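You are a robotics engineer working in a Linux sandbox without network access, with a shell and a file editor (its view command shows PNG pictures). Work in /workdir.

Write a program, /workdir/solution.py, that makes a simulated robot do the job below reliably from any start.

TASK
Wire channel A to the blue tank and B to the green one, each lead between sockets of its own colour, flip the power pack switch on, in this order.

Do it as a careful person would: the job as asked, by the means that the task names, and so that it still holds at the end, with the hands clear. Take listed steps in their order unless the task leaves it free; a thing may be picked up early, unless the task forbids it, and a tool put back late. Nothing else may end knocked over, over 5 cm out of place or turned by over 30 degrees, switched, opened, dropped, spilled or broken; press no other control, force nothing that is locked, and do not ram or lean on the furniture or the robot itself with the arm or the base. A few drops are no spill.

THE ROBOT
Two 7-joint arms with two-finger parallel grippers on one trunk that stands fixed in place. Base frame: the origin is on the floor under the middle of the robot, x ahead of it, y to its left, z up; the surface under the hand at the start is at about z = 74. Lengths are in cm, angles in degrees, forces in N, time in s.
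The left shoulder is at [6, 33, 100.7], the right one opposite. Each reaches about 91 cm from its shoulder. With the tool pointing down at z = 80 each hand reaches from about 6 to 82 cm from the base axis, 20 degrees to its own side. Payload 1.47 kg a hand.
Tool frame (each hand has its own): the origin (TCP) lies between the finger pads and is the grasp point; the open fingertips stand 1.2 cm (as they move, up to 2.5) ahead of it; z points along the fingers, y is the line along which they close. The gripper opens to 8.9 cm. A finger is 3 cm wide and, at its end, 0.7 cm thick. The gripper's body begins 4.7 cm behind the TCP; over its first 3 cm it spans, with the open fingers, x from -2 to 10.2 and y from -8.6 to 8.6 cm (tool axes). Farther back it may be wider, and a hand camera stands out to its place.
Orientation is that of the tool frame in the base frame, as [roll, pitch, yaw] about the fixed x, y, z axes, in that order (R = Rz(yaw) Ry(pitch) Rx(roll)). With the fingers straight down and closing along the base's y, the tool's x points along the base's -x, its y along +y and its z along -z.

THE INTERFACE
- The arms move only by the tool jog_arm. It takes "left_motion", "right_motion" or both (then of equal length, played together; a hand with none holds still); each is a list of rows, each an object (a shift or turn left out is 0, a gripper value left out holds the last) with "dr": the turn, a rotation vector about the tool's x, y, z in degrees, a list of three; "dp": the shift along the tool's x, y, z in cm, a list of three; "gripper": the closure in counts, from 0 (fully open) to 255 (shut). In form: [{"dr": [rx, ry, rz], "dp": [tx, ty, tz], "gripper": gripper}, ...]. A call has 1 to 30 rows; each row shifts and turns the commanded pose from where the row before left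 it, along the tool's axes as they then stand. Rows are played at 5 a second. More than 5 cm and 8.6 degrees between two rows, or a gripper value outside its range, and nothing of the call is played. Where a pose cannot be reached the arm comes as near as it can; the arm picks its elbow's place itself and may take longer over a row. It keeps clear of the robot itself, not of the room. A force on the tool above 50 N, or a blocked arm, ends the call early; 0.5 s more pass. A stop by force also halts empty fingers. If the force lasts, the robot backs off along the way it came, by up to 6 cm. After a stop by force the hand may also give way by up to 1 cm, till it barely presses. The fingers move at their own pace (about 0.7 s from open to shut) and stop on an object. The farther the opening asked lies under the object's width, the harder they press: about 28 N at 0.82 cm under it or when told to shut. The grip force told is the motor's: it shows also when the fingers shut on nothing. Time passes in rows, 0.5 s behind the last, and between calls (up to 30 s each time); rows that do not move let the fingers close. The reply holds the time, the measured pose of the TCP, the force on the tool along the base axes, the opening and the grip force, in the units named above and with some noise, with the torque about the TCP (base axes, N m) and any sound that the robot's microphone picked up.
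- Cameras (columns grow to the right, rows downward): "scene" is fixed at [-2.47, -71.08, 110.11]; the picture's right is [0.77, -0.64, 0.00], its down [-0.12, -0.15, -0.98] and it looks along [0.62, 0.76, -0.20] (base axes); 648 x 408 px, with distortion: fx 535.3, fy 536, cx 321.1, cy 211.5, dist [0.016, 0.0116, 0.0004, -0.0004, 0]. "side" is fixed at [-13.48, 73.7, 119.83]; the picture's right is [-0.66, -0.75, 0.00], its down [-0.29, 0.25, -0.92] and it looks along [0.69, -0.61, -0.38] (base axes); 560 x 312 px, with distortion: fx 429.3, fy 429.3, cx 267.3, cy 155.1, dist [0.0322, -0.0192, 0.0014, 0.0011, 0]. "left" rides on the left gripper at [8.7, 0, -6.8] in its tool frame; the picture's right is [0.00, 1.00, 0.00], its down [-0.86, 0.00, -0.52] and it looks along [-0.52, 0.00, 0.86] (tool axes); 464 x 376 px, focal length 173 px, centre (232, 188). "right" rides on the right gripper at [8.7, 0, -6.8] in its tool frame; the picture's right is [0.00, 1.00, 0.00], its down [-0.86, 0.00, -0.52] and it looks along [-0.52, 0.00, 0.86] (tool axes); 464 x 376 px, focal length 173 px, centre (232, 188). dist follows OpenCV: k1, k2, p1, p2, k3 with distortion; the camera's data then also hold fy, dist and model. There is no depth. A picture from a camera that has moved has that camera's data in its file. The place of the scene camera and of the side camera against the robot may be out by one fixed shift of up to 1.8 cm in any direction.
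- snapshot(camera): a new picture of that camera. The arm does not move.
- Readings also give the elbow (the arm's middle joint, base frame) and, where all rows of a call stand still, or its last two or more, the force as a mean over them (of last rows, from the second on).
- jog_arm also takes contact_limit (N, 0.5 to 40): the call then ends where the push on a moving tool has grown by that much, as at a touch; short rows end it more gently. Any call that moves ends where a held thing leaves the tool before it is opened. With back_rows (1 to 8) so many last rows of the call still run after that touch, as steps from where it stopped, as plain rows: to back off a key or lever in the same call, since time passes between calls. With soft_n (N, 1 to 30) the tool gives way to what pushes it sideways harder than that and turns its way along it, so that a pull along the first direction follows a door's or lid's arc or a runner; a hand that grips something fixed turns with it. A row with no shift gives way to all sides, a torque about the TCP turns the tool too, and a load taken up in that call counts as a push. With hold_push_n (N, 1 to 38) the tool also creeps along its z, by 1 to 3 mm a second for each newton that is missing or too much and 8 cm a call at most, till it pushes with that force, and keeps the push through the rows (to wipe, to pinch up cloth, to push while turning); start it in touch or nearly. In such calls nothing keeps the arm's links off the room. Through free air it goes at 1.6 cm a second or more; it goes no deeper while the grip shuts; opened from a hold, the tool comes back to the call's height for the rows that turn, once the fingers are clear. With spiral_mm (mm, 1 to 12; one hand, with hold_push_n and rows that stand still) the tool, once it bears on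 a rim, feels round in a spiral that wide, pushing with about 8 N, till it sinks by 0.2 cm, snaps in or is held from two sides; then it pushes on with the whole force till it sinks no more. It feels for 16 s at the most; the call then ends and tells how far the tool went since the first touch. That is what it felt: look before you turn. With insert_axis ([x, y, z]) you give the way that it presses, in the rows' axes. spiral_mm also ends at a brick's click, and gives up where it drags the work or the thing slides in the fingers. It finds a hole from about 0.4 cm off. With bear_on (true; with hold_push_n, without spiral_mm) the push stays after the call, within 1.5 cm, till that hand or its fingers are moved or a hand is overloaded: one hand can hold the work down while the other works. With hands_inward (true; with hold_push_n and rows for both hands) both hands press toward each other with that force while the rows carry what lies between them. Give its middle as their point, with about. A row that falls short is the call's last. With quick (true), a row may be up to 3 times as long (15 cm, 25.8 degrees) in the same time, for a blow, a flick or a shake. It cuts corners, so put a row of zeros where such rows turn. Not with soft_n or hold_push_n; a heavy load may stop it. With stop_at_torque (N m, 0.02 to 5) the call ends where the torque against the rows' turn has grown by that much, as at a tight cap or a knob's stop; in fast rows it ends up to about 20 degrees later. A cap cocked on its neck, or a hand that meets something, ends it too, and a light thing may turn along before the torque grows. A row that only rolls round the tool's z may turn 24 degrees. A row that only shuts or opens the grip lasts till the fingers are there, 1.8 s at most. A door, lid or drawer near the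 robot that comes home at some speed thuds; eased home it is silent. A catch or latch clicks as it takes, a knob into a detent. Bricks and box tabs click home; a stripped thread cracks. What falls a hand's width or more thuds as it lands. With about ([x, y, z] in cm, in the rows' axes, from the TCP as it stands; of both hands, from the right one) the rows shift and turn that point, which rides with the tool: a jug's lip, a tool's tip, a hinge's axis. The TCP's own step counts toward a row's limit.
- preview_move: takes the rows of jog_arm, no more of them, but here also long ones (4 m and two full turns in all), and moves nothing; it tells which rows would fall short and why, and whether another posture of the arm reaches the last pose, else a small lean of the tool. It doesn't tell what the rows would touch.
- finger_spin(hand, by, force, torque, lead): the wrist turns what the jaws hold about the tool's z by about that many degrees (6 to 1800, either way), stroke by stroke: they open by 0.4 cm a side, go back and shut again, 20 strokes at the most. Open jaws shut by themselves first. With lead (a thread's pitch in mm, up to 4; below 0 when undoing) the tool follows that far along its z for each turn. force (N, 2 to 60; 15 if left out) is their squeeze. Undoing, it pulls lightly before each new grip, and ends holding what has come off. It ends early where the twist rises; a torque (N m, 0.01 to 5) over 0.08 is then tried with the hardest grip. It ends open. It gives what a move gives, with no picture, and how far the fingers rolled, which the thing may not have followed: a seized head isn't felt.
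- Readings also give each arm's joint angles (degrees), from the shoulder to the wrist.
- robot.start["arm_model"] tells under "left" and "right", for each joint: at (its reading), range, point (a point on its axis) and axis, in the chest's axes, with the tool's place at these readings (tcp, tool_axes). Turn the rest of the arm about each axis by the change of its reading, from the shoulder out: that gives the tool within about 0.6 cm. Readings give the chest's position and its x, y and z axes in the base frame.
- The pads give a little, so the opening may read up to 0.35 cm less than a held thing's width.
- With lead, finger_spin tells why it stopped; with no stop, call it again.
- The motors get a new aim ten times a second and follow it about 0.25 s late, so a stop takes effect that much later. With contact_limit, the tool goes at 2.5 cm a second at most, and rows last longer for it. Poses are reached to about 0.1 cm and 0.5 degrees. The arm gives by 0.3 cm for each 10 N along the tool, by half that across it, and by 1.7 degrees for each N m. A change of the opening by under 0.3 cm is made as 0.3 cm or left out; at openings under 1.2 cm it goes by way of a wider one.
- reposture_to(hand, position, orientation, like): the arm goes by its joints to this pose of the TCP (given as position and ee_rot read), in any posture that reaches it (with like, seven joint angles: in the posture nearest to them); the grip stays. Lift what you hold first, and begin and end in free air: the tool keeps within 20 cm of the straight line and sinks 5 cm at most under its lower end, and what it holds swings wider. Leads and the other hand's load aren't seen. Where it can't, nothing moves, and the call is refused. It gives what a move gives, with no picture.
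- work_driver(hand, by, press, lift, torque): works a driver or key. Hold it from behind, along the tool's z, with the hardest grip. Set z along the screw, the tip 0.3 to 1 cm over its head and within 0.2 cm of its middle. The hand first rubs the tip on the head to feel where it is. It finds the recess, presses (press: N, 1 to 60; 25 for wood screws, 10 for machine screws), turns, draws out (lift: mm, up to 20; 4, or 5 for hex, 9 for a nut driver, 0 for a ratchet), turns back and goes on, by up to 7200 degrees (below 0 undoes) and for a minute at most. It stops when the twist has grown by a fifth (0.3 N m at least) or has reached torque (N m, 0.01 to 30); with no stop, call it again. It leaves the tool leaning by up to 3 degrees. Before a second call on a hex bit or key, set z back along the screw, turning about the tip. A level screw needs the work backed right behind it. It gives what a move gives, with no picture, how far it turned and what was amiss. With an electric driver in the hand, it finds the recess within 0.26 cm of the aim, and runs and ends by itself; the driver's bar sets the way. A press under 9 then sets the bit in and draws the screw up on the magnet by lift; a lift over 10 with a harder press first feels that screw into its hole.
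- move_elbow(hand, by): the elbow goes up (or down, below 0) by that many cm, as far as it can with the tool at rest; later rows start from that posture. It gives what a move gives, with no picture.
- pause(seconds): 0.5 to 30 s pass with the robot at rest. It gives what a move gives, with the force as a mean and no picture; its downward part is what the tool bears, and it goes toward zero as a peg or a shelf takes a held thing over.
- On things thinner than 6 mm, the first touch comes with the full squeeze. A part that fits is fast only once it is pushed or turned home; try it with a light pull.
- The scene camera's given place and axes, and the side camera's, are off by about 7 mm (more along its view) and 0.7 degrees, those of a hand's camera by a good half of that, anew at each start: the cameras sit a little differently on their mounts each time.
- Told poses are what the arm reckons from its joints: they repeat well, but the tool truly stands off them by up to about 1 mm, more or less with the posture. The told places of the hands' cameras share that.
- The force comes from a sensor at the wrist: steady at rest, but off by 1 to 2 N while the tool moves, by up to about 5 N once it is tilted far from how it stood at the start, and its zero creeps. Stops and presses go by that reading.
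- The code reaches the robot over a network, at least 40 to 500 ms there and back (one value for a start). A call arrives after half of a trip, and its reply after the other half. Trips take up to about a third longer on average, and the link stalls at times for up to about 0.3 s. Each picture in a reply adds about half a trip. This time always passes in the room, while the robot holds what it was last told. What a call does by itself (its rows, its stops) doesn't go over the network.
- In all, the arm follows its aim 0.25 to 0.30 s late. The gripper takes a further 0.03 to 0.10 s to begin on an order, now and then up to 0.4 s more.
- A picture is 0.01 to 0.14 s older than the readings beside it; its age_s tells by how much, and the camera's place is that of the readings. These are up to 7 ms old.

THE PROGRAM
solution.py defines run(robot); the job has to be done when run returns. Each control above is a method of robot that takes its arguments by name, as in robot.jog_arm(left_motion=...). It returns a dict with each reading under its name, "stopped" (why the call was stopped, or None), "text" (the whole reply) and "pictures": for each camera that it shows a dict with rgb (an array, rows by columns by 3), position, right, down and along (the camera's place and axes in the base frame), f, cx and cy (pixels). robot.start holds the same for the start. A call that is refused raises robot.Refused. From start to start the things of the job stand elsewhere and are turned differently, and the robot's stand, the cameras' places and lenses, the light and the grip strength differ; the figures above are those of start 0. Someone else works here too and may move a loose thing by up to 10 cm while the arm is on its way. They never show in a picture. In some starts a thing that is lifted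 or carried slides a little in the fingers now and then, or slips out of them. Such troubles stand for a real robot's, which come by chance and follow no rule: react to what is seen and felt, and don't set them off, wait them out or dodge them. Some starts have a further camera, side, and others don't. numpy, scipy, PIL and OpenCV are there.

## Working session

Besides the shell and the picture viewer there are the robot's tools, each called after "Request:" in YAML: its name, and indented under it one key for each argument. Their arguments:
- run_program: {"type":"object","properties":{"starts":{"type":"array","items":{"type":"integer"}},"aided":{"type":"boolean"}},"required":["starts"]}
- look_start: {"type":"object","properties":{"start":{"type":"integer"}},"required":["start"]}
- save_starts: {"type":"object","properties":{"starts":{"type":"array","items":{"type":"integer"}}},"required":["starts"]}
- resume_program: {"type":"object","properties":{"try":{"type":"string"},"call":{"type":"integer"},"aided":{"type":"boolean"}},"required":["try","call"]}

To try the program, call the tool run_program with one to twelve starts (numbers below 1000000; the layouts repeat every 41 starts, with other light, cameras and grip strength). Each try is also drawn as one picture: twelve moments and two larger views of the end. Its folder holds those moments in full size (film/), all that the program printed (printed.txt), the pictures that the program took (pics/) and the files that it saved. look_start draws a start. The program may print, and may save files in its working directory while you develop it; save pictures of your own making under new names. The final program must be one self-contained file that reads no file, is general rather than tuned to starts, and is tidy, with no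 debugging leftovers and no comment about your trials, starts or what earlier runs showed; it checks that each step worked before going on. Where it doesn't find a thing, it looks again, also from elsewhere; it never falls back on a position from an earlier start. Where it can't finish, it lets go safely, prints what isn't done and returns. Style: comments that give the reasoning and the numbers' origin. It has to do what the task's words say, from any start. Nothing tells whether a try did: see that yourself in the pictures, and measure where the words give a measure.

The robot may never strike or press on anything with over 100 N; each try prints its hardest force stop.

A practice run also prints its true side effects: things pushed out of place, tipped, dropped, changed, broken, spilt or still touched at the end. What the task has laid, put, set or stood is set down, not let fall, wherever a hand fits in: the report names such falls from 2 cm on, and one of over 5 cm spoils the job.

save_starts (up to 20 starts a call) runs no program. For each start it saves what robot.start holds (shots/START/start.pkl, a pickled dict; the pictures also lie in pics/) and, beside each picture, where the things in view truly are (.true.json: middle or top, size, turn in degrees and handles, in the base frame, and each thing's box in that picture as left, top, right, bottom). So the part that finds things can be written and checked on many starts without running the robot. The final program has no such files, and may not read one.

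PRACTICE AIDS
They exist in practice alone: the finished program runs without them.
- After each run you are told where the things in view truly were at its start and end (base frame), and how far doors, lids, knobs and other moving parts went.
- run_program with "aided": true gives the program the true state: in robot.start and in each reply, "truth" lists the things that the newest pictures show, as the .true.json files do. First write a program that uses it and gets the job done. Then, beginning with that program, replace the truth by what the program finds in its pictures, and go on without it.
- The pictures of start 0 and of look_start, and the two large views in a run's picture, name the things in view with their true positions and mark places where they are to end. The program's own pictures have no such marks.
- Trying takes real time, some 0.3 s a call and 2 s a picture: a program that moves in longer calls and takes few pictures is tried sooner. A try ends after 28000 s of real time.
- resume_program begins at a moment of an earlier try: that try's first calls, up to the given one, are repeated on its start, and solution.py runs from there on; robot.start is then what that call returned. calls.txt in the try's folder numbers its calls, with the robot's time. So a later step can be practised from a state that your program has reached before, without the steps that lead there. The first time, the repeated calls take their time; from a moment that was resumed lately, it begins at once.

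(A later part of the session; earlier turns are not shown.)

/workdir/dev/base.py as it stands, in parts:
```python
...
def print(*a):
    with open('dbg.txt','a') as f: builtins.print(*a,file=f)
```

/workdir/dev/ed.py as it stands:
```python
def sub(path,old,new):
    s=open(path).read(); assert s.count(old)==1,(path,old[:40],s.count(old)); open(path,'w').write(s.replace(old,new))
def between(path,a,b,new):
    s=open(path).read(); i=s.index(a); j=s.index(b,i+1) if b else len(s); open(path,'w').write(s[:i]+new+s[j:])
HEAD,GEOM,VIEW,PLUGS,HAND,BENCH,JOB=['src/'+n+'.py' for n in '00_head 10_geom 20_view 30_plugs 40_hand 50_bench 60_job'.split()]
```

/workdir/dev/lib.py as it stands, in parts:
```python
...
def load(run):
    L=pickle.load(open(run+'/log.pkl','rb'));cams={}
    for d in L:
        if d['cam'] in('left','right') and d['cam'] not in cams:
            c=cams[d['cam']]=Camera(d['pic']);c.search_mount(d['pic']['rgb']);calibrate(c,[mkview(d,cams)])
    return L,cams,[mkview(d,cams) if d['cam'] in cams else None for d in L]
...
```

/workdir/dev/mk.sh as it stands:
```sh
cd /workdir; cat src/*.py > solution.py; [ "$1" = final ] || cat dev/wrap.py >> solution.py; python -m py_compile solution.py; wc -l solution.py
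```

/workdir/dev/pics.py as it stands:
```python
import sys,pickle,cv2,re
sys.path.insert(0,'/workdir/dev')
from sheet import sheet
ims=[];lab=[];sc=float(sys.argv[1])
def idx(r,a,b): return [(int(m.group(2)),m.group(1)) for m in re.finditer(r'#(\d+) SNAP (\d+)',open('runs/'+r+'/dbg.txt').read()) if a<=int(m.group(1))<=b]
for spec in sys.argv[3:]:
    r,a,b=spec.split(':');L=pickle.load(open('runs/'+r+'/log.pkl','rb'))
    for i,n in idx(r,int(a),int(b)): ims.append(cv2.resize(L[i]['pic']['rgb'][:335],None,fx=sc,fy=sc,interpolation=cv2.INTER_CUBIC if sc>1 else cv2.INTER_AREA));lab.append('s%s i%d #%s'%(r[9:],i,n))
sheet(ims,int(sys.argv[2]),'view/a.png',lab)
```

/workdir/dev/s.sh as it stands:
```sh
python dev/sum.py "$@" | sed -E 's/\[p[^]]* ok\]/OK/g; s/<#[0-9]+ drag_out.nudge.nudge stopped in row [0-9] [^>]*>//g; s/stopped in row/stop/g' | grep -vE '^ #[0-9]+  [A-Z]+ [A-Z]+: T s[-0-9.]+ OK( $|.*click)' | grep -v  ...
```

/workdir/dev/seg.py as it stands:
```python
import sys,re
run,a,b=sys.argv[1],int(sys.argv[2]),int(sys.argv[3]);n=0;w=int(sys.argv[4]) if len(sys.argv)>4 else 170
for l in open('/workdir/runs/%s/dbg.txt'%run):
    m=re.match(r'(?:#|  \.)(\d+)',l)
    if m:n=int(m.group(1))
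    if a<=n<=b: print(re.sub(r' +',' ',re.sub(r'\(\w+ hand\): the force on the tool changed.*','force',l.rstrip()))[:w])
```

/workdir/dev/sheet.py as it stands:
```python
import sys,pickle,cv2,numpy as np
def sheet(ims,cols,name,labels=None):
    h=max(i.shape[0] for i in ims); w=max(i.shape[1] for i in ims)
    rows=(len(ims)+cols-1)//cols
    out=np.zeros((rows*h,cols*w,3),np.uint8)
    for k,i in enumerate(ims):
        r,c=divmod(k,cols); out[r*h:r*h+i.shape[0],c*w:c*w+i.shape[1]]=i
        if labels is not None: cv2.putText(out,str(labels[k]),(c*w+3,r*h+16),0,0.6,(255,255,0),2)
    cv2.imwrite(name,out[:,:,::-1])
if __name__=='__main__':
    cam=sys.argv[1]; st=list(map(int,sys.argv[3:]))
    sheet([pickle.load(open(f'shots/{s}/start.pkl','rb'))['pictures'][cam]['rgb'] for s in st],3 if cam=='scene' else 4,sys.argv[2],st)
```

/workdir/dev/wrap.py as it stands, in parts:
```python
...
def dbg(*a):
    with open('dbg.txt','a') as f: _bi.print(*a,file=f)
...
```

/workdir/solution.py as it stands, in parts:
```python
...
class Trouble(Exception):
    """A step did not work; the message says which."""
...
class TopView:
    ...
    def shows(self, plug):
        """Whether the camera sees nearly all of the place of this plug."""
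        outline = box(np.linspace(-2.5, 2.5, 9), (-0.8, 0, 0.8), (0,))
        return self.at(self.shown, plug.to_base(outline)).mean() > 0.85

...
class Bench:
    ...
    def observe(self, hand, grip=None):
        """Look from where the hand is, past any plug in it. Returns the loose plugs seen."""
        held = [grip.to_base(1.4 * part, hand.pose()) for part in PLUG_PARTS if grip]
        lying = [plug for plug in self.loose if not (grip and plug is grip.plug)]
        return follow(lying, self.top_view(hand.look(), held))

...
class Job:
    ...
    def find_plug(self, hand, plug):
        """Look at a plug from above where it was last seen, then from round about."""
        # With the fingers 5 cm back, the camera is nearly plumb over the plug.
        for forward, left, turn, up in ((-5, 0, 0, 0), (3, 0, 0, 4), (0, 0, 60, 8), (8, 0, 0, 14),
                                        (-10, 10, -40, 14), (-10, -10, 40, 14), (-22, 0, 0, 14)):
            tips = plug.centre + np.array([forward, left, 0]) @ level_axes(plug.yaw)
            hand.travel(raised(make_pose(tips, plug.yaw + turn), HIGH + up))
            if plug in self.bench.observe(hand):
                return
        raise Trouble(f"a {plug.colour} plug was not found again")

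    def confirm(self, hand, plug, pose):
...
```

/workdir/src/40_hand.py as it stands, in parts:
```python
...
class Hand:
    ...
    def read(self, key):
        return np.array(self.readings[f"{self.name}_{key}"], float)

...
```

```bash
cd /workdir && python dev/pics.py 0.75 4 029_start96:265:345; python dev/seg.py 029_start96 265 322 210 | grep -vE "travel|grip \[|^  \." | head -70
```

```text
== plan_order [[[<black [39.13 -8.14] 121> <green black [ 56.65 -28.64 2.62]>] [<black [43.67 -6.22] 113> <B black [64.83 5.62 -5.46]>] [<red [51.36 6.75] -49> <green red [ 56.65 -28.64 2.62]>] [<red [51.39 6.6
>> make_way [[[<red [51.36 6.75] -49> <green red [ 56.65 -28.64 2.62]>] [<black [39.13 -8.14] 121> <green black [ 56.65 -28.64 2.62]>] [<red [51.39 6.62] -49> <B red [64.83 5.62 -5.46]>] [<black [43.67 -6.22] 1
== make_way -> None
>> fill [<red [51.36 6.75] -49> <green red [ 56.65 -28.64 2.62]>]
>> take [<red [51.36 6.75] -49>]
#268 SNAP 43 right find_plug/observe
== observe [] -> [<black [39.16 -8.28] 113> <black [43.75 -6.31] 113>]
#270 SNAP 44 right find_plug/observe
== observe [] -> [<black [39.13 -8.27] 113> <black [43.72 -6.3 ] 113> <red [ 55.87 -10.23] 115>]
#272 SNAP 45 right find_plug/observe
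== observe [] -> [<black [39.16 -8.29] 114> <black [43.75 -6.3 ] 114> <red [ 51.35 -12.33] 115> <red [ 55.91 -10.24] 115>]
#274 t524/764 jog r take/confirm/move [56.11, -10.91, 81.77] [-179.9, -10.0, 115.0] F [0.7, -0.4, 0.5] op 3.0 [-14 32 38 108 -13 47 -86]
#275 SNAP 46 right confirm/observe
== observe [] -> [<black [39.18 -8.19] 112> <black [43.83 -6.35] 114> <red [ 51.33 -12.32] 116> <red [ 55.84 -10.11] 115>]
#277 t529/768 jog r fill/take/move [56.19, -10.81, 79.41] [-180.0, -10.0, 115.0] F [0.4, -0.5, 0.1] op 3.0 [-13 35 37 108 -14 45 -85]
 .278 [ 55.96 -10.35 74.3 115.02 0.1 10. ] F [ 0.8 -0.4 0.1]
 .280 [ 55.98 -10.36 74.66 115.02 0.1 10. ] F [ 0.8 -0.6 -0.1]
#281 t554/829 jog r aim/carry/carry/move [45.85, -35.13, 81.62] [180.0, -10.2, 2.9] F [0.7, -0.5, 0.0] op 1.2 [-38 -3 35 152 7 20 -12]
#282 SNAP 47 right fill/plug_in/aim
 true in hand [ 0.28 -0.08 2.41] 90
== align [<green red [ 56.65 -28.64 2.62]>] -> False
== free_spot [<red [ 55.84 -10.11] 115> [ 46.58 -35.09 79.33] 2.90 []] -> [ 42.58 -33.09 74.6 ]
#283 t560/846 jog r set_down/carry/carry/move [38.88, -33.3, 81.73] [-179.7, -9.8, 2.8] F [2.9, -0.3, 0.0] op 1.2 [-30 -18 34 164 27 23 -23]
#284 SNAP 48 right set_down/observe
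 true in hand [ 0.27 -0.04 2.41] 90
== free_spot [<red [ 55.84 -10.11] 115> [ 42.58 -33.09 74.6 ] 2.90 []] -> [ 43.58 -36.09 74.6 ]
#285 t565/856 jog r set_down/carry/move [39.61, -35.66, 81.75] [179.9, -10.0, 2.9] F [2.2, -0.2, -0.2] op 1.2 [-33 -16 32 163 24 22 -25]
FAULT drop
 .289 [ 39.75 -35.68 80.77 2.88 -0.1 10. ] F [ 0.6 -0.5 0.1]
== set_down -> None
>> find_case_again [<green [ 56.65 -28.64 2.62]>]
#290 t573/863 jog r find_case_again/rise/move [39.34, -35.72, 89.97] [179.9, -10.0, 2.9] F [0.7, -0.8, 0.1] op 3.0 [-32 -32 28 158 24 44 -26]
#293 SNAP 49 right plug_in/find_case_again
== find_cases [[] [<green [ 61.17 -20.96 -6.54]>]] -> True
== align [<green black [ 61.03 -20.89 -7.54]>] -> True
== find_case_again -> None
>> take [<red [ 40.34 -35.63] 3>]
#296 SNAP 50 right find_plug/observe
== observe [] -> [<black [38.91 -8.24] 112> <red [ 41.84 -37.07] 51>]
#298 t593/879 jog r take/confirm/move [41.4, -37.63, 81.84] [179.7, -10.0, 51.7] F [0.7, -0.5, 0.1] op 3.04 [-22 -8 13 155 22 30 -80]
#299 SNAP 51 right confirm/observe
== observe [] -> [<red [ 41.7 -37.15] 50>]
#301 t597/883 jog r fill/take/move [43.05, -35.65, 79.06] [-179.8, 0.0, 50.4] F [1.0, -0.5, 0.2] op 2.04 [-22 2 18 149 -1 30 -54]
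 .302 [ 43.01 -35.58 74.15 50.4 0.2 0. ] F [ 1.1 -0.6 0.3]
 .304 [ 42.97 -35.56 74.46 50.4 0.2 0. ] F [ 0.9 -0.6 0. ]
== free_spot [<red [ 41.7 -37.15] 50> [ 41.67 -37.15 74.89] 50.40 []] -> [ 39.67 -34.15 74.6 ]
#305 t608/905 jog r set_down/carry/carry/move [39.13, -34.85, 81.79] [-180.0, -0.2, 50.5] F [3.9, 0.6, -0.9] op 1.68 [-24 -11 22 156 8 34 -60]
#306 SNAP 52 right set_down/observe
 true in hand [-1.76 -0.05 1.88] 90
== free_spot [<red [ 41.7 -37.15] 50> [ 39.67 -34.15 74.6 ] 50.40 []] -> [ 39.67 -34.15 74.6 ]
#307 t614/916 jog r plug_in/set_down/move [40.87, -32.6, 76.8] [-179.8, 0.0, 50.4] F [1.0, -0.8, 0.3] op 1.68 [-24 3 24 154 -2 24 -48]
 .309 [ 40.87 -32.59 75.79 50.4 0.1 0.1 ] F [ 0.7 -0.6 0.2]
== set_down -> None
>> take [<red [ 39.56 -34.18] 50>]
#310 t621/922 jog r take/rise/move [40.92, -32.53, 89.96] [-179.8, -0.1, 50.3] F [0.9, -0.5, 0.0] op 2.0 [-20 -19 21 147 9 52 -57]
#313 SNAP 53 right find_plug/observe
== observe [] -> [<red [ 39.62 -34.04] 49>]
#315 t628/927 jog r take/confirm/move [39.2, -34.49, 81.86] [180.0, -10.2, 48.9] F [0.9, -0.7, 0.1] op 3.0 [-17 -13 13 160 24 28 -74]
#316 SNAP 54 right confirm/observe
== observe [] -> [<red [ 39.53 -34.13] 49>]
#318 t632/931 jog r fill/take/move [39.05, -34.7, 79.32] [180.0, -10.2, 48.9] F [1.0, -1.1, 0.3] op 2.0 [-16 -8 12 161 26 22 -77]
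 .319 [ 39.37 -34.23 74.33 49. 0. 10.1 ] F [ 0.9 -0.8 0.3]
 .321 [ 39.39 -34.34 74.65 48.9 0. 10.2 ] F [ 0.6 -0.9 0.3]
== free_spot [<red [ 39.53 -34.13] 49> [ 39.54 -34.16 74.93] 48.90 []] -> [ 37.54 -31.16 74.6 ]
#322 t642/951 jog r set_down/carry/carry/move [36.83, -34.15, 81.8] [180.0, -10.2, 49.0] F [2.3, -0.7, 0.2] op 1.68 [-15 -18 12 165 25 29 -74] stopped in row 4 force
```

View /workdir/view/a.png

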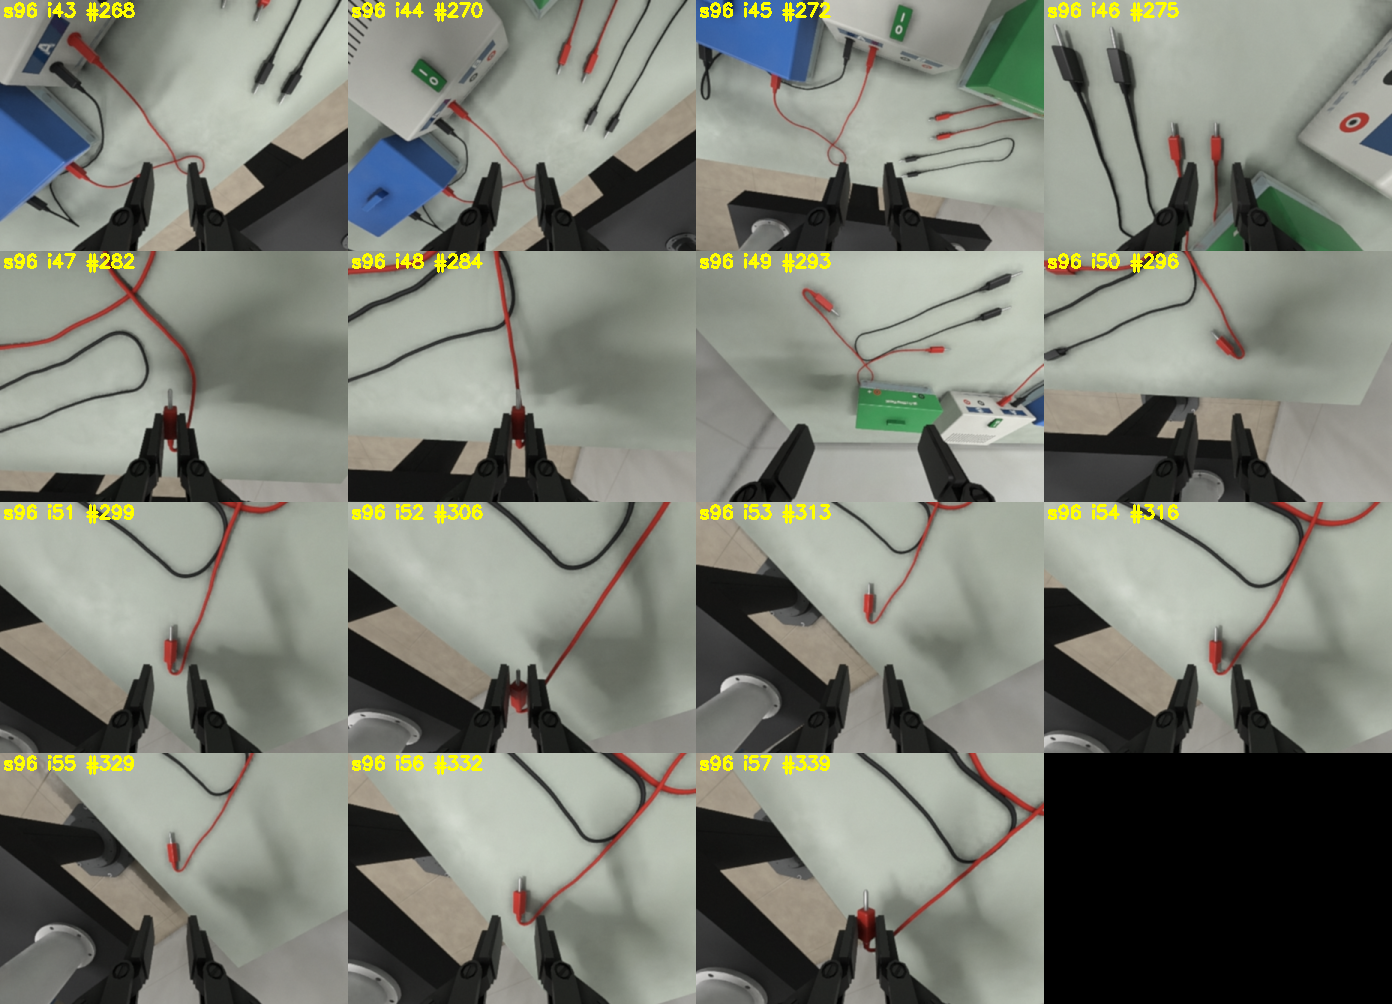

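```bash
cd /workdir && python - <<'EOF'
import sys,pickle,cv2,re
sys.path.insert(0,'dev')
from sheet import sheet
r='029_start96';L=pickle.load(open('runs/'+r+'/log.pkl','rb'))
S=[(int(m.group(2)),int(m.group(1)),m.group(3)) for m in re.finditer(r'#(\d+) SNAP (\d+) (.*)',open('runs/'+r+'/dbg.txt').read())]
I=[3,5]+[i for i,n,w in S if 'find_case_again' in w and 'right' in w][:4]
ims=[cv2.resize(L[i]['pic']['rgb'][40:300,80:400],None,fx=1.5,fy=1.5,interpolation=cv2.INTER_CUBIC) for i in I]
sheet(ims,3,'view/a.png',[str(i) for i in I])
EOF
python dev/seg.py 029_start96 547 606 210 | grep -E "stopped|take \[|find_cases|plan_route"
```

```text
>> take [<red [ 41.73 -20.24] 116>]
== plan_route [<grip [ 41.2 -20.36 74.33 136.3 0. 9.9 ] 3.0 True [ 0.31 -0. 2.28]> [ 41.18 -20.37 74.63 136.3 0. 9.9 ] [53.49 -0.54 79.02 -5.46 0. 10. ]] -> [[ 41.18 -20.37 79.3 136.3 0. 9.9 ] [53.49 -0.54 79.3
#560 t1061/1603 jog r aim/carry/carry/move [41.76, -20.73, 81.92] [179.7, -9.5, 136.1] F [4.6, -2.6, -2.0] op 1.2 [ 26 1 -11 143 13 42 -130] stopped in row 3 force
== plan_route [<grip [ 41.2 -20.36 74.33 136.3 0. 9.9 ] 3.0 True [ 0.31 -0. 2.28]> [ 41.47 -20.43 79.45 136.05 -0.3 9.5 ] [ 45.63 -19.52 79.3 136.05 0. 9.9 ]] -> [[ 41.47 -20.43 79.45 136.05 -0.3 9.5 ] [ 45.63 
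== find_cases [[] [<pack [64.69 5.47 -5.31]>]] -> True
>> take [<red [ 43.26 -17.27] 136>]
== plan_route [<grip [ 43.64 -17.89 74.46 124.68 -0.1 10.1 ] 3.0 True [ 0.28 -0. 2.41]> [ 43.64 -17.86 74.71 124.66 -0.2 10.1 ] [53.47 -0.5 79.16 -5.51 0. 10. ]] -> [[ 43.64 -17.86 79.3 124.66 -0.2 10.1 ] [53.4
#581 t1112/1674 jog r aim/carry/carry/move [45.33, -16.14, 81.76] [179.9, -9.8, 107.3] F [3.5, -2.8, -1.3] op 1.2 [ 24 6 -4 137 17 37 -101] stopped in row 6 force
== plan_route [<grip [ 43.64 -17.89 74.46 124.68 -0.1 10.1 ] 3.0 True [ 0.28 -0. 2.41]> [ 45.21 -15.73 79.3 107.28 -0.1 9.8 ] [ 46.1 -17.6 79.3 107.28 -0.1 10.1 ]] -> [[ 45.21 -15.73 79.3 107.28 -0.1 9.8 ] [ 46
== find_cases [[] [<pack [64.61 5.4 -5.14]>]] -> True
>> take [<red [ 45.18 -14.46] 107>]
== plan_route [<grip [ 45.52 -14.86 74.35 112.68 -0.1 10.1 ] 3.0 True [0.27 0. 2.29]> [ 45.52 -14.88 74.64 112.68 -0.1 10.1 ] [53.41 -0.6 79.05 -5.34 0. 10. ]] -> [[ 45.52 -14.88 79.3 112.68 -0.1 10.1 ] [53.41 
#602 t1158/1735 jog r aim/carry/carry/move [45.83, -15.5, 81.8] [179.9, -9.6, 112.1] F [3.8, -3.8, -1.6] op 1.2 [ 24 8 -4 135 16 39 -105] stopped in row 3 force
== plan_route [<grip [ 45.52 -14.86 74.35 112.68 -0.1 10.1 ] 3.0 True [0.27 0. 2.29]> [ 45.68 -15.11 79.34 112.08 -0.1 9.6 ] [ 44.8 -15.89 79.3 112.08 -0.1 10.1 ]] -> [[ 45.68 -15.11 79.34 112.08 -0.1 9.6 ] [ 4
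#605 t1168/1758 jog r plug_in/set_down/move [44.19, -13.93, 77.12] [179.6, -9.9, 111.6] F [4.2, -3.9, -0.3] op 1.2 [ 25 13 -1 138 21 30 -106] stopped in row 2 force
```

View /workdir/view/a.png

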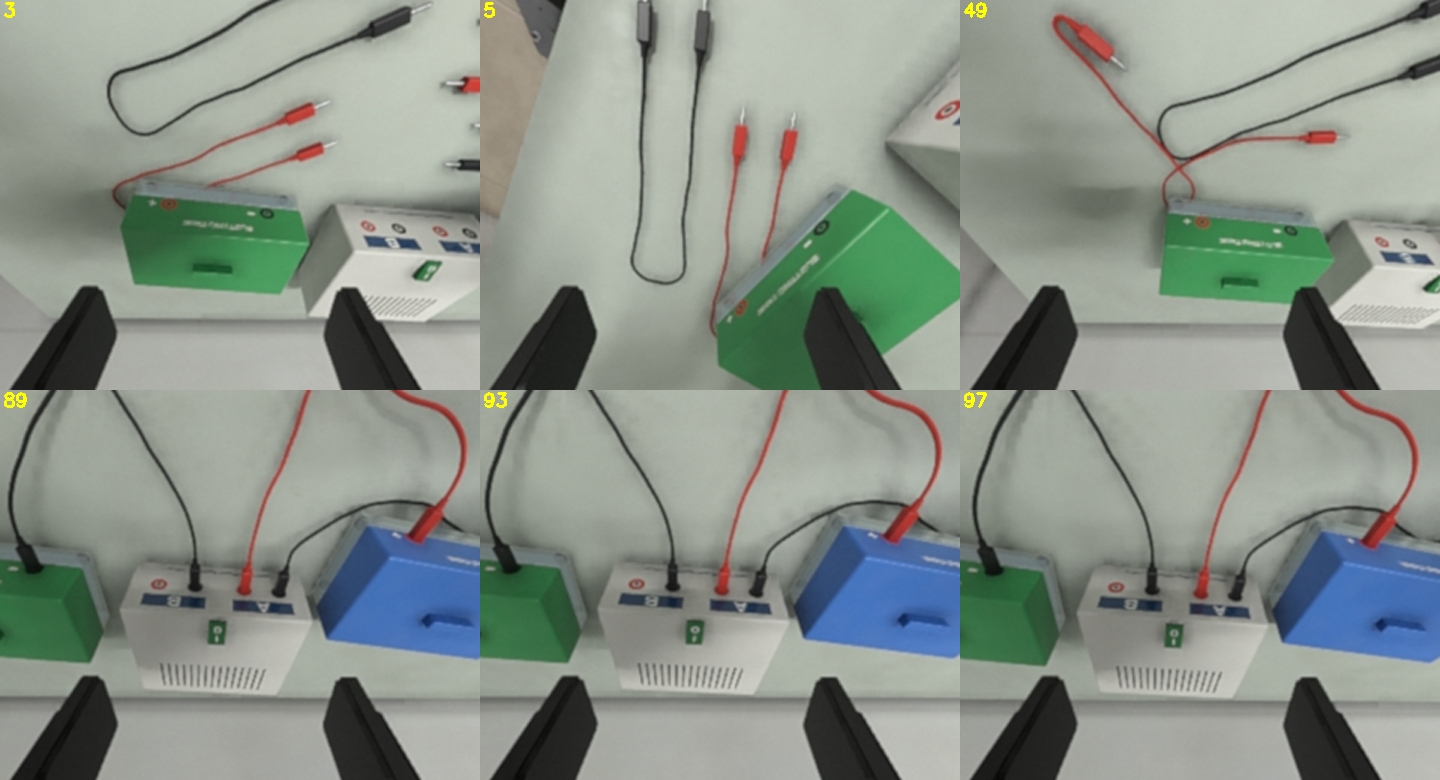

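```bash
cd /workdir && cat > /tmp/e.py <<'EOF'
exec(open('dev/ed.py').read())
sub(JOB,'''            if plug in self.bench.observe(hand):
                return
        raise Trouble(f"a {plug.colour}''','''            if plug in self.bench.observe(hand):
                return
            plug.missed += not self.bench.tops[0].shows(plug)      # a hidden place counts too
        raise Trouble(f"a {plug.colour}''')
EOF
python /tmp/e.py && sh dev/mk.sh final && awk 'length>100{print FILENAME":"FNR": "length}' solution.py; python - <<'EOF'
import ast,re,collections
s=open('/workdir/solution.py').read();t=ast.parse(s)
names=set()
for n in ast.walk(t):
    if isinstance(n,(ast.FunctionDef,ast.ClassDef)): names.add(n.name)
    if isinstance(n,(ast.Import,ast.ImportFrom)): names|={a.asname or a.name for a in n.names}
    if isinstance(n,ast.Name) and isinstance(n.ctx,ast.Store): names.add(n.id)
c=collections.Counter(re.findall(r'\w+',s))
print([n for n in names if c[n]<2])
EOF
sh dev/mk.sh
```

```text
1494 solution.py
solution.py:159: 102
solution.py:607: 102
solution.py:626: 102
solution.py:700: 101
solution.py:718: 101
solution.py:967: 101
solution.py:986: 105
solution.py:1024: 101
solution.py:1031: 102
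solution.py:1122: 102
solution.py:1272: 101
solution.py:1309: 102
[]
1558 solution.py
```

Request:
run_program:
  starts: [20,21,22,23,24,25,26,27,28]

```text
start 20: the program ran to its end; ended at 576 s after 346 calls; force stops 0; side effects: none; picture: runs/030_start20/film.png
truly, at the start (base frame, cm): red lead middle [37.6, 29.0, 74.2]; red plug middle [38.6, 13.1, 74.6], turned 104.0 degrees; red plug middle [43.4, 14.2, 74.6], turned 106.0 degrees; black lead middle [50.8, 15.3, 74.2]; black plug middle [48.5, -0.4, 74.6], turned 94.0 degrees; black plug middle [53.5, -0.3, 74.6], turned 88.0 degrees; black lead middle [44.6, -16.7, 74.2]; black plug middle [38.7, -2.0, 74.6], turned 110.0 degrees; black plug middle [43.6, -0.9, 74.6], turned 97.0 degrees; red lead middle [56.2, -27.4, 74.2]; red plug middle [54.3, -11.7, 74.6], turned 93.0 degrees; red plug middle [59.3, -11.9, 74.6], turned 88.0 degrees; power pack switch middle [66.6, -0.2, 83.4], turned to -12.0 degrees (shut -12.0, open 12.0)
truly, at the end (base frame, cm): red lead middle [47.7, 10.2, 76.1]; red plug middle [59.5, 19.9, 78.8], turned 145.0 degrees; red plug middle [62.9, 2.4, 78.8], turned 114.0 degrees; black lead middle [56.1, 23.3, 76.0]; black plug middle [61.3, 31.7, 78.8], turned 94.0 degrees; black plug middle [62.5, 6.6, 78.8], turned 135.0 degrees; black lead middle [53.8, -15.5, 76.2]; black plug middle [69.4, -19.8, 78.8], turned 28.0 degrees; black plug middle [63.4, -3.4, 78.8], turned 54.0 degrees; red lead middle [53.3, -20.3, 76.2]; red plug middle [67.6, -31.6, 78.8], turned 38.0 degrees; red plug middle [63.7, -7.6, 78.8], turned 0.0 degrees; power pack switch middle [66.7, -0.2, 83.4], turned to 12.0 degrees (shut -12.0, open 12.0); blue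 blotting tank middle [67.6, 24.7, 79.3], turned -98.0 degrees
truly, parts that move: power pack switch turns from -12 (shut) to 12 (open) degrees: -12 at the start, -12 to 12 on the way, 12 at the end
Done: finding the things
Done: wiring channel A to the blue tank
Done: wiring channel B to the green tank
Done: switching the power pack on

start 21: the program ran to its end; ended at 523 s after 330 calls; force stops 0; side effects: none; picture: runs/030_start21/film.png
truly, at the start (base frame, cm): red lead middle [36.5, 28.6, 74.2]; red plug middle [34.9, 12.7, 74.6], turned 95.0 degrees; red plug middle [39.9, 13.0, 74.6], turned 97.0 degrees; black lead middle [59.1, 22.9, 74.2]; black plug middle [52.8, 8.3, 74.6], turned 79.0 degrees; black plug middle [57.6, 7.1, 74.6], turned 73.0 degrees; black lead middle [39.9, -35.9, 74.2]; black plug middle [37.4, -20.2, 74.6], turned 97.0 degrees; black plug middle [42.4, -20.2, 74.6], turned 84.0 degrees; red lead middle [49.8, -30.6, 74.2]; red plug middle [46.9, -15.0, 74.6], turned 96.0 degrees; red plug middle [51.9, -14.9, 74.6], turned 91.0 degrees; power pack switch middle [67.1, -0.3, 83.4], turned to -12.0 degrees (shut -12.0, open 12.0)
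truly, at the end (base frame, cm): red lead middle [52.5, 14.5, 76.1]; red plug middle [66.5, 17.3, 78.8], turned 116.0 degrees; red plug middle [64.2, 3.1, 78.8], turned 110.0 degrees; black lead middle [51.5, 17.6, 76.3]; black plug middle [64.2, 29.0, 78.8], turned 111.0 degrees; black plug middle [64.9, 7.3, 78.8], turned 171.0 degrees; black lead middle [48.4, -10.0, 76.1]; black plug middle [60.1, -20.8, 78.8], turned 22.0 degrees; black plug middle [63.2, -2.6, 78.8], turned -90.0 degrees; red lead middle [49.3, -18.4, 76.2]; red plug middle [59.3, -32.8, 78.8], turned 51.0 degrees; red plug middle [62.5, -6.7, 78.8], turned -45.0 degrees; power pack switch middle [67.3, -0.3, 83.4], turned to 12.0 degrees (shut -12.0, open 12.0); green blotting tank middle [67.0, -27.3, 79.3], turned -94.0 degrees
truly, parts that move: power pack switch turns from -12 (shut) to 12 (open) degrees: -12 at the start, -12 to 12 on the way, 12 at the end
Done: finding the things
Done: wiring channel A to the blue tank
Done: wiring channel B to the green tank
Done: switching the power pack on

start 22: the program ran to its end; ended at 738 s after 414 calls; force stops 0; side effects: none; picture: runs/030_start22/film.png
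truly, at the start (base frame, cm): red lead middle [54.2, 31.5, 74.2]; red plug middle [44.2, 19.1, 74.6], turned 120.0 degrees; red plug middle [48.5, 16.6, 74.6], turned 68.0 degrees; black lead middle [48.9, 20.4, 74.6]; black plug middle [55.9, 6.5, 74.6], turned 131.0 degrees; black plug middle [60.0, 9.4, 74.6], turned 126.0 degrees; black lead middle [48.8, -27.2, 74.3]; black plug middle [41.6, -12.6, 74.6], turned 110.0 degrees; black plug middle [46.1, -12.1, 74.6], turned -82.0 degrees; red lead middle [54.3, -21.4, 74.3]; red plug middle [51.8, -6.0, 74.6], turned 48.0 degrees; red plug middle [56.7, -5.6, 74.6], turned 99.0 degrees; power pack switch middle [68.5, 4.9, 83.4], turned to -12.0 degrees (shut -12.0, open 12.0)
truly, at the end (base frame, cm): red lead middle [51.3, 17.8, 76.0]; red plug middle [64.3, 25.3, 78.8], turned 138.0 degrees; red plug middle [65.7, 8.4, 78.8], turned 132.0 degrees; black lead middle [52.9, 22.9, 76.5]; black plug middle [61.5, 37.0, 78.8], turned -102.0 degrees; black plug middle [66.5, 12.5, 78.8], turned 127.0 degrees; black lead middle [51.9, -7.5, 76.3]; black plug middle [65.4, -15.5, 78.8], turned 32.0 degrees; black plug middle [64.5, 2.7, 78.8], turned 151.0 degrees; red lead middle [51.7, -13.1, 76.0]; red plug middle [62.9, -27.2, 78.8], turned 60.0 degrees; red plug middle [63.7, -1.4, 78.8], turned 40.0 degrees; power pack switch middle [68.6, 4.8, 83.4], turned to 12.0 degrees (shut -12.0, open 12.0); blue blotting tank middle [70.0, 32.9, 79.3], turned -77.0 degrees
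truly, parts that move: power pack switch turns from -12 (shut) to 12 (open) degrees: -12 at the start, -12 to 12 on the way, 12 at the end
Done: finding the things
Done: wiring channel A to the blue tank
Done: wiring channel B to the green tank
Done: switching the power pack on

start 23: the program ran to its end; ended at 711 s after 417 calls; force stops 2, the hardest at 64 N; side effects: none; picture: runs/030_start23/film.png
truly, at the start (base frame, cm): red lead middle [33.9, 15.0, 74.2]; red plug middle [32.2, -0.8, 74.6], turned 90.0 degrees; red plug middle [37.2, -0.6, 74.6], turned 106.0 degrees; black lead middle [42.9, 10.4, 74.2]; black plug middle [46.4, -5.1, 74.6], turned 116.0 degrees; black plug middle [51.0, -3.2, 74.6], turned 116.0 degrees; black lead middle [40.3, -24.5, 74.3]; black plug middle [32.8, -10.7, 74.6], turned -86.0 degrees; black plug middle [37.7, -8.8, 74.6], turned 93.0 degrees; red lead middle [36.3, -27.5, 74.4]; red plug middle [43.4, -14.0, 74.6], turned -133.0 degrees; red plug middle [48.3, -16.4, 74.6], turned -126.0 degrees; power pack switch middle [60.0, -4.2, 83.4], turned to -12.0 degrees (shut -12.0, open 12.0); blue blotting tank middle [61.6, 23.6, 79.3], turned -71.0 degrees
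truly, at the end (base frame, cm): red lead middle [43.2, 7.3, 76.2]; red plug middle [56.8, 15.5, 78.8], turned -138.0 degrees; red plug middle [56.1, -1.8, 78.8], turned 171.0 degrees; black lead middle [42.5, 12.7, 76.3]; black plug middle [52.8, 26.8, 78.8], turned -154.0 degrees; black plug middle [55.6, 2.3, 78.8], turned 178.0 degrees; black lead middle [45.0, -17.7, 76.2]; black plug middle [59.1, -20.7, 78.8], turned 39.0 degrees; black plug middle [56.9, -7.6, 78.8], turned 16.0 degrees; red lead middle [43.0, -20.3, 76.1]; red plug middle [54.4, -31.7, 78.8], turned -72.0 degrees; red plug middle [57.5, -11.7, 78.8], turned 39.0 degrees; power pack switch middle [60.1, -4.2, 83.4], turned to 12.0 degrees (shut -12.0, open 12.0); green blotting tank middle [63.4, -29.0, 79.3], turned -113.0 degrees; blue blotting tank middle [61.7, 23.6, 79.3], turned -71.0 degrees
truly, parts that move: power pack switch turns from -12 (shut) to 12 (open) degrees: -12 at the start, -12 to 12 on the way, 12 at the end
Done: finding the things
Done: wiring channel A to the blue tank
Done: wiring channel B to the green tank
Done: switching the power pack on

start 24: the program ran to its end; ended at 1216 s after 606 calls; force stops 1, the hardest at 50 N; side effects: none; picture: runs/030_start24/film.png
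truly, at the start (base frame, cm): red lead middle [27.0, 25.3, 73.6]; red plug middle [32.5, 10.5, 74.6], turned -131.0 degrees; red plug middle [36.9, 12.9, 74.6], turned -158.0 degrees; black lead middle [53.1, 29.0, 74.2]; black plug middle [46.2, 15.6, 74.6], turned 59.0 degrees; black plug middle [50.5, 13.0, 74.6], turned 60.0 degrees; black lead middle [30.4, -33.2, 74.2]; black plug middle [32.4, -17.4, 74.6], turned 53.0 degrees; black plug middle [37.2, -18.8, 74.6], turned 68.0 degrees; red lead middle [54.7, -14.6, 74.2]; red plug middle [44.0, -2.9, 74.6], turned 122.0 degrees; red plug middle [48.2, -0.2, 74.6], turned 117.0 degrees; power pack switch middle [56.1, -5.1, 83.4], turned to -12.0 degrees (shut -12.0, open 12.0); green blotting tank middle [64.7, -29.8, 79.3], turned -94.0 degrees; power pack middle [62.8, -5.2, 78.6], turned -91.0 degrees
truly, at the end (base frame, cm): red lead middle [44.4, 3.6, 76.1]; red plug middle [60.8, 12.7, 78.8], turned -161.0 degrees; red plug middle [52.7, -2.1, 78.8], turned -160.0 degrees; black lead middle [43.1, 15.0, 76.0]; black plug middle [58.0, 24.4, 78.8], turned -124.0 degrees; black plug middle [52.8, 2.1, 78.8], turned -161.0 degrees; black lead middle [44.1, -15.1, 75.7]; black plug middle [57.9, -23.3, 78.8], turned -85.0 degrees; black plug middle [36.8, -3.5, 74.6], turned -108.0 degrees; red lead middle [52.8, -20.1, 75.0]; red plug middle [57.0, -35.2, 78.8], turned 83.0 degrees; red plug middle [42.9, -15.5, 74.8], turned 73.0 degrees; power pack switch middle [56.1, -5.1, 83.4], turned to -12.0 degrees (shut -12.0, open 12.0); green blotting tank middle [64.7, -29.8, 79.3], turned -94.0 degrees; blue blotting tank middle [66.4, 20.2, 79.3], turned -77.0 degrees
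truly, parts that move: power pack switch turns from -12 (shut) to 12 (open) degrees: -12 at the start, -12 to -12 on the way, -12 at the end
Done: finding the things
Done: wiring channel A to the blue tank
Stopped: the red plug would not go home at B. Not done: wiring channel B to the green tank, switching the power pack on

start 25: the program ran to its end; ended at 613 s after 344 calls; force stops 0; side effects: none; picture: runs/030_start25/film.png
truly, at the start (base frame, cm): red lead middle [33.4, 29.4, 74.2]; red plug middle [33.2, 13.5, 74.6], turned 99.0 degrees; red plug middle [38.1, 14.2, 74.6], turned 101.0 degrees; black lead middle [50.0, 26.9, 74.2]; black plug middle [43.0, 12.7, 74.6], turned 76.0 degrees; black plug middle [47.8, 11.2, 74.6], turned 70.0 degrees; black lead middle [41.4, -23.3, 74.2]; black plug middle [33.8, -9.4, 74.6], turned 117.0 degrees; black plug middle [38.5, -7.7, 74.6], turned 104.0 degrees; red lead middle [49.3, -15.2, 74.2]; red plug middle [48.7, 0.6, 74.6], turned 88.0 degrees; red plug middle [53.7, 0.0, 74.6], turned 83.0 degrees; power pack switch middle [62.3, 9.9, 83.4], turned to -12.0 degrees (shut -12.0, open 12.0)
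truly, at the end (base frame, cm): red lead middle [47.3, 22.9, 76.0]; red plug middle [62.9, 27.8, 78.8], turned -157.0 degrees; red plug middle [59.0, 13.0, 78.8], turned 139.0 degrees; black lead middle [53.4, 33.3, 76.5]; black plug middle [62.0, 39.8, 78.8], turned 113.0 degrees; black plug middle [59.2, 17.2, 78.8], turned 118.0 degrees; black lead middle [43.3, 0.0, 76.1]; black plug middle [54.9, -9.8, 78.8], turned -4.0 degrees; black plug middle [58.7, 7.2, 78.8], turned 57.0 degrees; red lead middle [45.2, -8.8, 76.2]; red plug middle [55.5, -21.8, 78.8], turned 59.0 degrees; red plug middle [58.5, 3.0, 78.8], turned 28.0 degrees; power pack switch middle [62.4, 9.9, 83.4], turned to 12.0 degrees (shut -12.0, open 12.0); blue blotting tank middle [69.7, 34.4, 79.3], turned -86.0 degrees; green blotting tank middle [62.5, -15.4, 79.3], turned -87.0 degrees
truly, parts that move: power pack switch turns from -12 (shut) to 12 (open) degrees: -12 at the start, -12 to 12 on the way, 12 at the end
Done: finding the things
Done: wiring channel A to the blue tank
Done: wiring channel B to the green tank
Done: switching the power pack on

start 26: the program ran to its end; ended at 886 s after 493 calls; force stops 0; side effects: none; picture: runs/030_start26/film.png
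truly, at the start (base frame, cm): red lead middle [40.6, 8.4, 74.3]; red plug middle [34.8, -6.1, 74.6], turned 12.0 degrees; red plug middle [39.6, -7.7, 74.6], turned 45.0 degrees; black lead middle [42.8, 15.4, 74.4]; black plug middle [39.3, 0.5, 74.6], turned 106.0 degrees; black plug middle [42.4, -0.7, 74.6], turned -96.0 degrees; black lead middle [44.1, -44.3, 74.2]; black plug middle [36.1, -30.5, 74.6], turned 118.0 degrees; black plug middle [40.8, -28.8, 74.6], turned 105.0 degrees; red lead middle [50.1, -33.0, 74.2]; red plug middle [46.1, -17.7, 74.6], turned 101.0 degrees; red plug middle [51.1, -17.2, 74.6], turned 95.0 degrees; power pack switch middle [62.0, -10.5, 83.4], turned to -12.0 degrees (shut -12.0, open 12.0); green blotting tank middle [67.0, -37.2, 79.3], turned -108.0 degrees
truly, at the end (base frame, cm): red lead middle [45.1, 1.9, 76.2]; red plug middle [56.9, 10.7, 78.8], turned 166.0 degrees; red plug middle [59.6, -7.6, 78.8], turned 134.0 degrees; black lead middle [47.4, 8.3, 76.6]; black plug middle [57.7, 22.7, 78.8], turned 109.0 degrees; black plug middle [59.4, -3.4, 78.8], turned 119.0 degrees; black lead middle [48.0, -24.0, 76.1]; black plug middle [62.1, -29.2, 78.8], turned 18.0 degrees; black plug middle [59.7, -13.4, 78.8], turned -10.0 degrees; red lead middle [46.5, -27.7, 76.3]; red plug middle [58.3, -40.6, 78.8], turned 54.0 degrees; red plug middle [59.8, -17.6, 78.8], turned 72.0 degrees; power pack switch middle [63.2, -10.4, 83.4], turned to 12.0 degrees (shut -12.0, open 12.0); green blotting tank middle [67.1, -37.2, 79.3], turned -108.0 degrees
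truly, parts that move: power pack switch turns from -12 (shut) to 12 (open) degrees: -12 at the start, -12 to 12 on the way, 12 at the end
Done: finding the things
Done: wiring channel A to the blue tank
Done: wiring channel B to the green tank
Done: switching the power pack on

start 27: the program ran to its end; ended at 652 s after 397 calls; force stops 0; side effects: none; picture: runs/030_start27/film.png
truly, at the start (base frame, cm): red lead middle [31.9, 27.6, 73.4]; red plug middle [38.9, 13.5, 74.6], turned -118.0 degrees; red plug middle [43.0, 16.4, 74.6], turned 145.0 degrees; black lead middle [54.5, 41.3, 74.2]; black plug middle [50.9, 25.8, 74.6], turned 90.0 degrees; black plug middle [55.9, 25.5, 74.6], turned 84.0 degrees; black lead middle [45.9, -15.0, 74.3]; black plug middle [37.4, -1.5, 74.6], turned -177.0 degrees; black plug middle [42.0, 0.4, 74.6], turned 146.0 degrees; red lead middle [43.9, -18.1, 74.4]; red plug middle [48.9, -2.7, 74.6], turned -118.0 degrees; red plug middle [53.5, -6.0, 74.6], turned -114.0 degrees; power pack switch middle [63.3, 10.1, 83.4], turned to -12.0 degrees (shut -12.0, open 12.0); green blotting tank middle [66.1, -13.0, 79.3], turned -88.0 degrees
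truly, at the end (base frame, cm): red lead middle [48.1, 23.0, 76.2]; red plug middle [63.0, 30.0, 78.8], turned -168.0 degrees; red plug middle [59.5, 12.5, 78.8], turned -134.0 degrees; black lead middle [48.0, 29.1, 76.1]; black plug middle [61.3, 41.9, 78.8], turned 162.0 degrees; black plug middle [58.9, 16.6, 78.8], turned -156.0 degrees; black lead middle [46.7, -3.2, 76.0]; black plug middle [58.7, -7.3, 78.8], turned 34.0 degrees; black plug middle [60.3, 6.7, 78.8], turned -16.0 degrees; red lead middle [46.9, -8.4, 76.2]; red plug middle [59.1, -19.3, 78.8], turned 18.0 degrees; red plug middle [60.9, 2.6, 78.8], turned 78.0 degrees; power pack switch middle [63.5, 10.1, 83.4], turned to 12.0 degrees (shut -12.0, open 12.0); blue blotting tank middle [69.3, 37.0, 79.3], turned -82.0 degrees
truly, parts that move: power pack switch turns from -12 (shut) to 12 (open) degrees: -12 at the start, -12 to 12 on the way, 12 at the end
Done: finding the things
Done: wiring channel A to the blue tank
Done: wiring channel B to the green tank
Done: switching the power pack on

start 28: the program ran to its end; ended at 686 s after 396 calls; force stops 1, the hardest at 50 N; side effects: none; picture: runs/030_start28/film.png
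truly, at the start (base frame, cm): red lead middle [43.5, 20.4, 74.2]; red plug middle [39.8, 4.9, 74.6], turned 87.0 degrees; red plug middle [44.7, 4.5, 74.6], turned 89.0 degrees; black lead middle [57.6, 24.1, 74.2]; black plug middle [54.8, 8.5, 74.6], turned 92.0 degrees; black plug middle [59.8, 8.4, 74.6], turned 86.0 degrees; black lead middle [56.8, -21.6, 74.3]; black plug middle [44.7, -10.9, 74.6], turned 168.0 degrees; black plug middle [48.9, -8.2, 74.6], turned -167.0 degrees; red lead middle [62.0, -28.4, 74.3]; red plug middle [52.9, -15.5, 74.6], turned 162.0 degrees; red plug middle [57.6, -13.1, 74.6], turned -97.0 degrees; power pack switch middle [67.3, -5.0, 83.4], turned to -12.0 degrees (shut -12.0, open 12.0)
truly, at the end (base frame, cm): red lead middle [55.2, 9.6, 76.2]; red plug middle [71.1, 11.7, 78.8], turned 102.0 degrees; red plug middle [63.8, -2.1, 78.8], turned -159.0 degrees; black lead middle [53.5, 13.8, 76.1]; black plug middle [68.8, 23.5, 78.8], turned 164.0 degrees; black plug middle [63.8, 2.1, 78.8], turned 124.0 degrees; black lead middle [57.9, -20.7, 76.5]; black plug middle [63.8, -7.9, 78.8], turned 54.0 degrees; black plug middle [67.0, -24.8, 78.8], turned 66.0 degrees; red lead middle [59.4, -26.7, 76.4]; red plug middle [64.2, -36.4, 78.8], turned 148.0 degrees; red plug middle [63.8, -12.1, 78.8], turned 2.0 degrees; power pack switch middle [67.4, -5.0, 83.4], turned to 12.0 degrees (shut -12.0, open 12.0); green blotting tank middle [72.6, -32.3, 79.3], turned -104.0 degrees
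truly, parts that move: power pack switch turns from -12 (shut) to 12 (open) degrees: -12 at the start, -12 to 12 on the way, 12 at the end
Done: finding the things
Done: wiring channel A to the blue tank
Done: wiring channel B to the green tank
Done: switching the power pack on
```

```bash
cd /workdir && sh dev/s.sh 030 | cut -c1-700; python dev/sum.py 030_start24 | tail -3 | cut -c1-2500
```

```text
030_start20 t 576/958 
 #78  T set_down#89 A BLACK: T s0.02 OK 
 #240  B RED: t(l0,t-0,z74.1) set_down#251 T s0.02 OK 
030_start21 t 523/896 
 #224  T set_down#235 B RED: T s0.00 OK 
030_start22 t 738/1259 
 #80  T set_down#91 A BLACK: T s0.00 OK 
 #205  GREEN BLACK: t(l0,t0,z74.2) set_down#216 T s0.44 set_down#237 T s0.18 miss miss OK 
 #290  T set_down#301 B RED: t(l0,t0,z74.1) set_down#318 T s0.04 OK 
030_start23 t 711/1293 
 #11  BLUE BLACK: T s0.38 set_down#25 <#30 set_down stop 2 (left> drag_out#35   take- t(l0,t0,z74.1) set_down#54 T s0.04 OK 
 #131  A BLACK: T <#144 aim/carry stop 3 (left> set_down#144 T s-0.08 OK 
 #221  GREEN RED: T <#233 aim/carry stop 7 (righ> set_down#233 drag_out#238  <#245 drag_out/nudge/nudge stop 20 (rig> take- T s0.02 OK 
 #278  T set_down#289 GREEN BLACK: T s-0.02 OK 
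030_start24 t 1216/2306 
 #45  T set_down#56 BLUE RED: T s-0.26 OK 
 #96  T set_down#107 t(l0,t0,z74.1) set_down#124 <#126 set_down/carry stop 5 (left> <#127 make_way/set_down stop 2 (left> A RED: T s-0.18 OK 
 #204  GREEN RED: t(l-0,t-0,z74.1) set_down#214 T <#233 aim/carry stop 3 (righ> set_down#233 <#236 set_down stop 2 (righ> find_case_again#237 t(l0,t0,z74.2) set_down#252 <#257 set_down stop 2 (righ> drag_out#262  take- t(l0,t0,z74.1) set_down#281 drag_out#290  take- T s0.00 OK 
 #367  T set_down#378 B RED: <#397 take/nudge/nudge stop 5 (righ> t(l16,t0,z74.7) set_down#397 <#398 set_down/carry stop 2 (righ> drag_out#404  take- t(l10,t10,z75.0) set_down#425 <#427 set_down/carry stop 6 (righ> drag_out#433  take- t(l-0,t0,z74.1) set_down#452 <#454 set_down/carry stop 3 (righ> drag_out#460   take- t(l-0,t-0,z74.3) set_down#479 <#481 set_down/carry stop 3 (righ> drag_out#487  take- t(l0,t-0,z74.2) set_down#506 <#508 set_down/carry stop 3 (righ> drag_out#514  take- T s-0.04 miss miss miss miss mi
   Stopped: the red plug would not go home at B. Not done: wiring channel B to the green tank, switching the power pack on
030_start25 t 612/950 
 #222  B BLACK: T s0.02 wedge OK 
 #262  B RED: drag_out#276  take- T s0.02 OK 4.91  9.92 84.27 -2.6   0.   25.4 ] F [-0.8 -0.3  5. ] click
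030_start26 t 886/1630 
 #80  A BLACK: t(l-0,t-0,z74.5) set_down#91 <#95 set_down stop 2 (left> T s0.00 OK 
 #245  B RED: t(l0,t-0,z74.1) set_down#256 <#260 set_down stop 2 (righ> T s-0.10 OK 
 #298  B BLACK: t(l0,t-0,z74.1) set_down#309 T s0.08 miss miss miss miss miss wedge wedge wedge wedge wedge wedge [p8 r7 t-10.7 d1.54 F23,-2,7 M-109,-12] [p8 r5 t-8.6 d2.05 F24,-3,11 M-70,23] [p8 r4 t-6.3 d2.62 F23,-3,8 M-26,15] set_down#376 <#416 set_down stop 2 (righ> T align- set_down#431 find_case_again#436 T s-0.02 OK -10.31  84.32   1.24   0.09  25.1 ] F [-0.8 -0.3  3.2] click
030_start27 t 652/1156 
 #44  T set_down#55 BLUE RED: T s-0.14 OK 
 #203  T set_down#214 GREEN BLACK: T s0.06 OK 
 #289  B RED: t(l0,t-0,z74.1) set_down#300 drag_out#309  take- t(l-0,t-0,z74.1) set_down#328 drag_out#337  take- T s0.18 OK 5.86 10.46 84.19  8.6   0.   25.2 ] F [ 0.2 -0.8  4.8] click
030_start28 t 686/1150 
 #44  T set_down#55 BLUE RED: T s-0.02 OK 
 #171  GREEN RED: t(l0,t0,z74.1) set_down#181 <#183 set_down/carry stop 1 (righ> t(l0,t0,z74.1) set_down#197 <#199 set_down/carry stop 5 (righ> t(l-0,t0,z74.2) set_down#213 T s0.04 OK 
 #253  GREEN BLACK: take- drag_out#265  take- T s0.08 OK 
 #333  GREEN BLACK: T s0.02 [p4 r5 t9.1 d1.70 F21,-1,10 M-4,-2 ok] 
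 #367  T set_down#378 B RED: <#397 take/nudge/nudge stopped in row 5 (righ> t(l16,t0,z74.7) set_down#397 <#398 set_down/carry stopped in row 2 (righ> drag_out#404 <#410 drag_out/nudge/nudge stopped in row 5 (righ> take- t(l10,t10,z75.0) set_down#425 <#427 set_down/carry stopped in row 6 (righ> drag_out#433 <#438 drag_out/nudge/nudge stopped in row 7 (righ> take- t(l-0,t0,z74.1) set_down#452 <#454 set_down/carry stopped in row 3 (righ> drag_out#460 <#465 drag_out/nudge/nudge stopped in row 9 (righ> <#467 drag_out/nudge/nudge stopped in row 7 (righ> take- t(l-0,t-0,z74.3) set_down#479 <#481 set_down/carry stopped in row 3 (righ> drag_out#487 <#492 drag_out/nudge/nudge stopped in row 9 (righ> take- t(l0,t-0,z74.2) set_down#506 <#508 set_down/carry stopped in row 3 (righ> drag_out#514 <#519 drag_out/nudge/nudge stopped in row 9 (righ> take- T s-0.04 miss miss miss miss miss miss miss miss set_down#580 <#587 set_down/carry stopped in row 4 (righ> <#588 set_down stopped in row 2 (righ> drag_out#593 <#598 drag_out/nudge/nudge stopped in row 5 (righ> take-
   Stopped: the red plug would not go home at B. Not done: wiring channel B to the green tank, switching the power pack on
```

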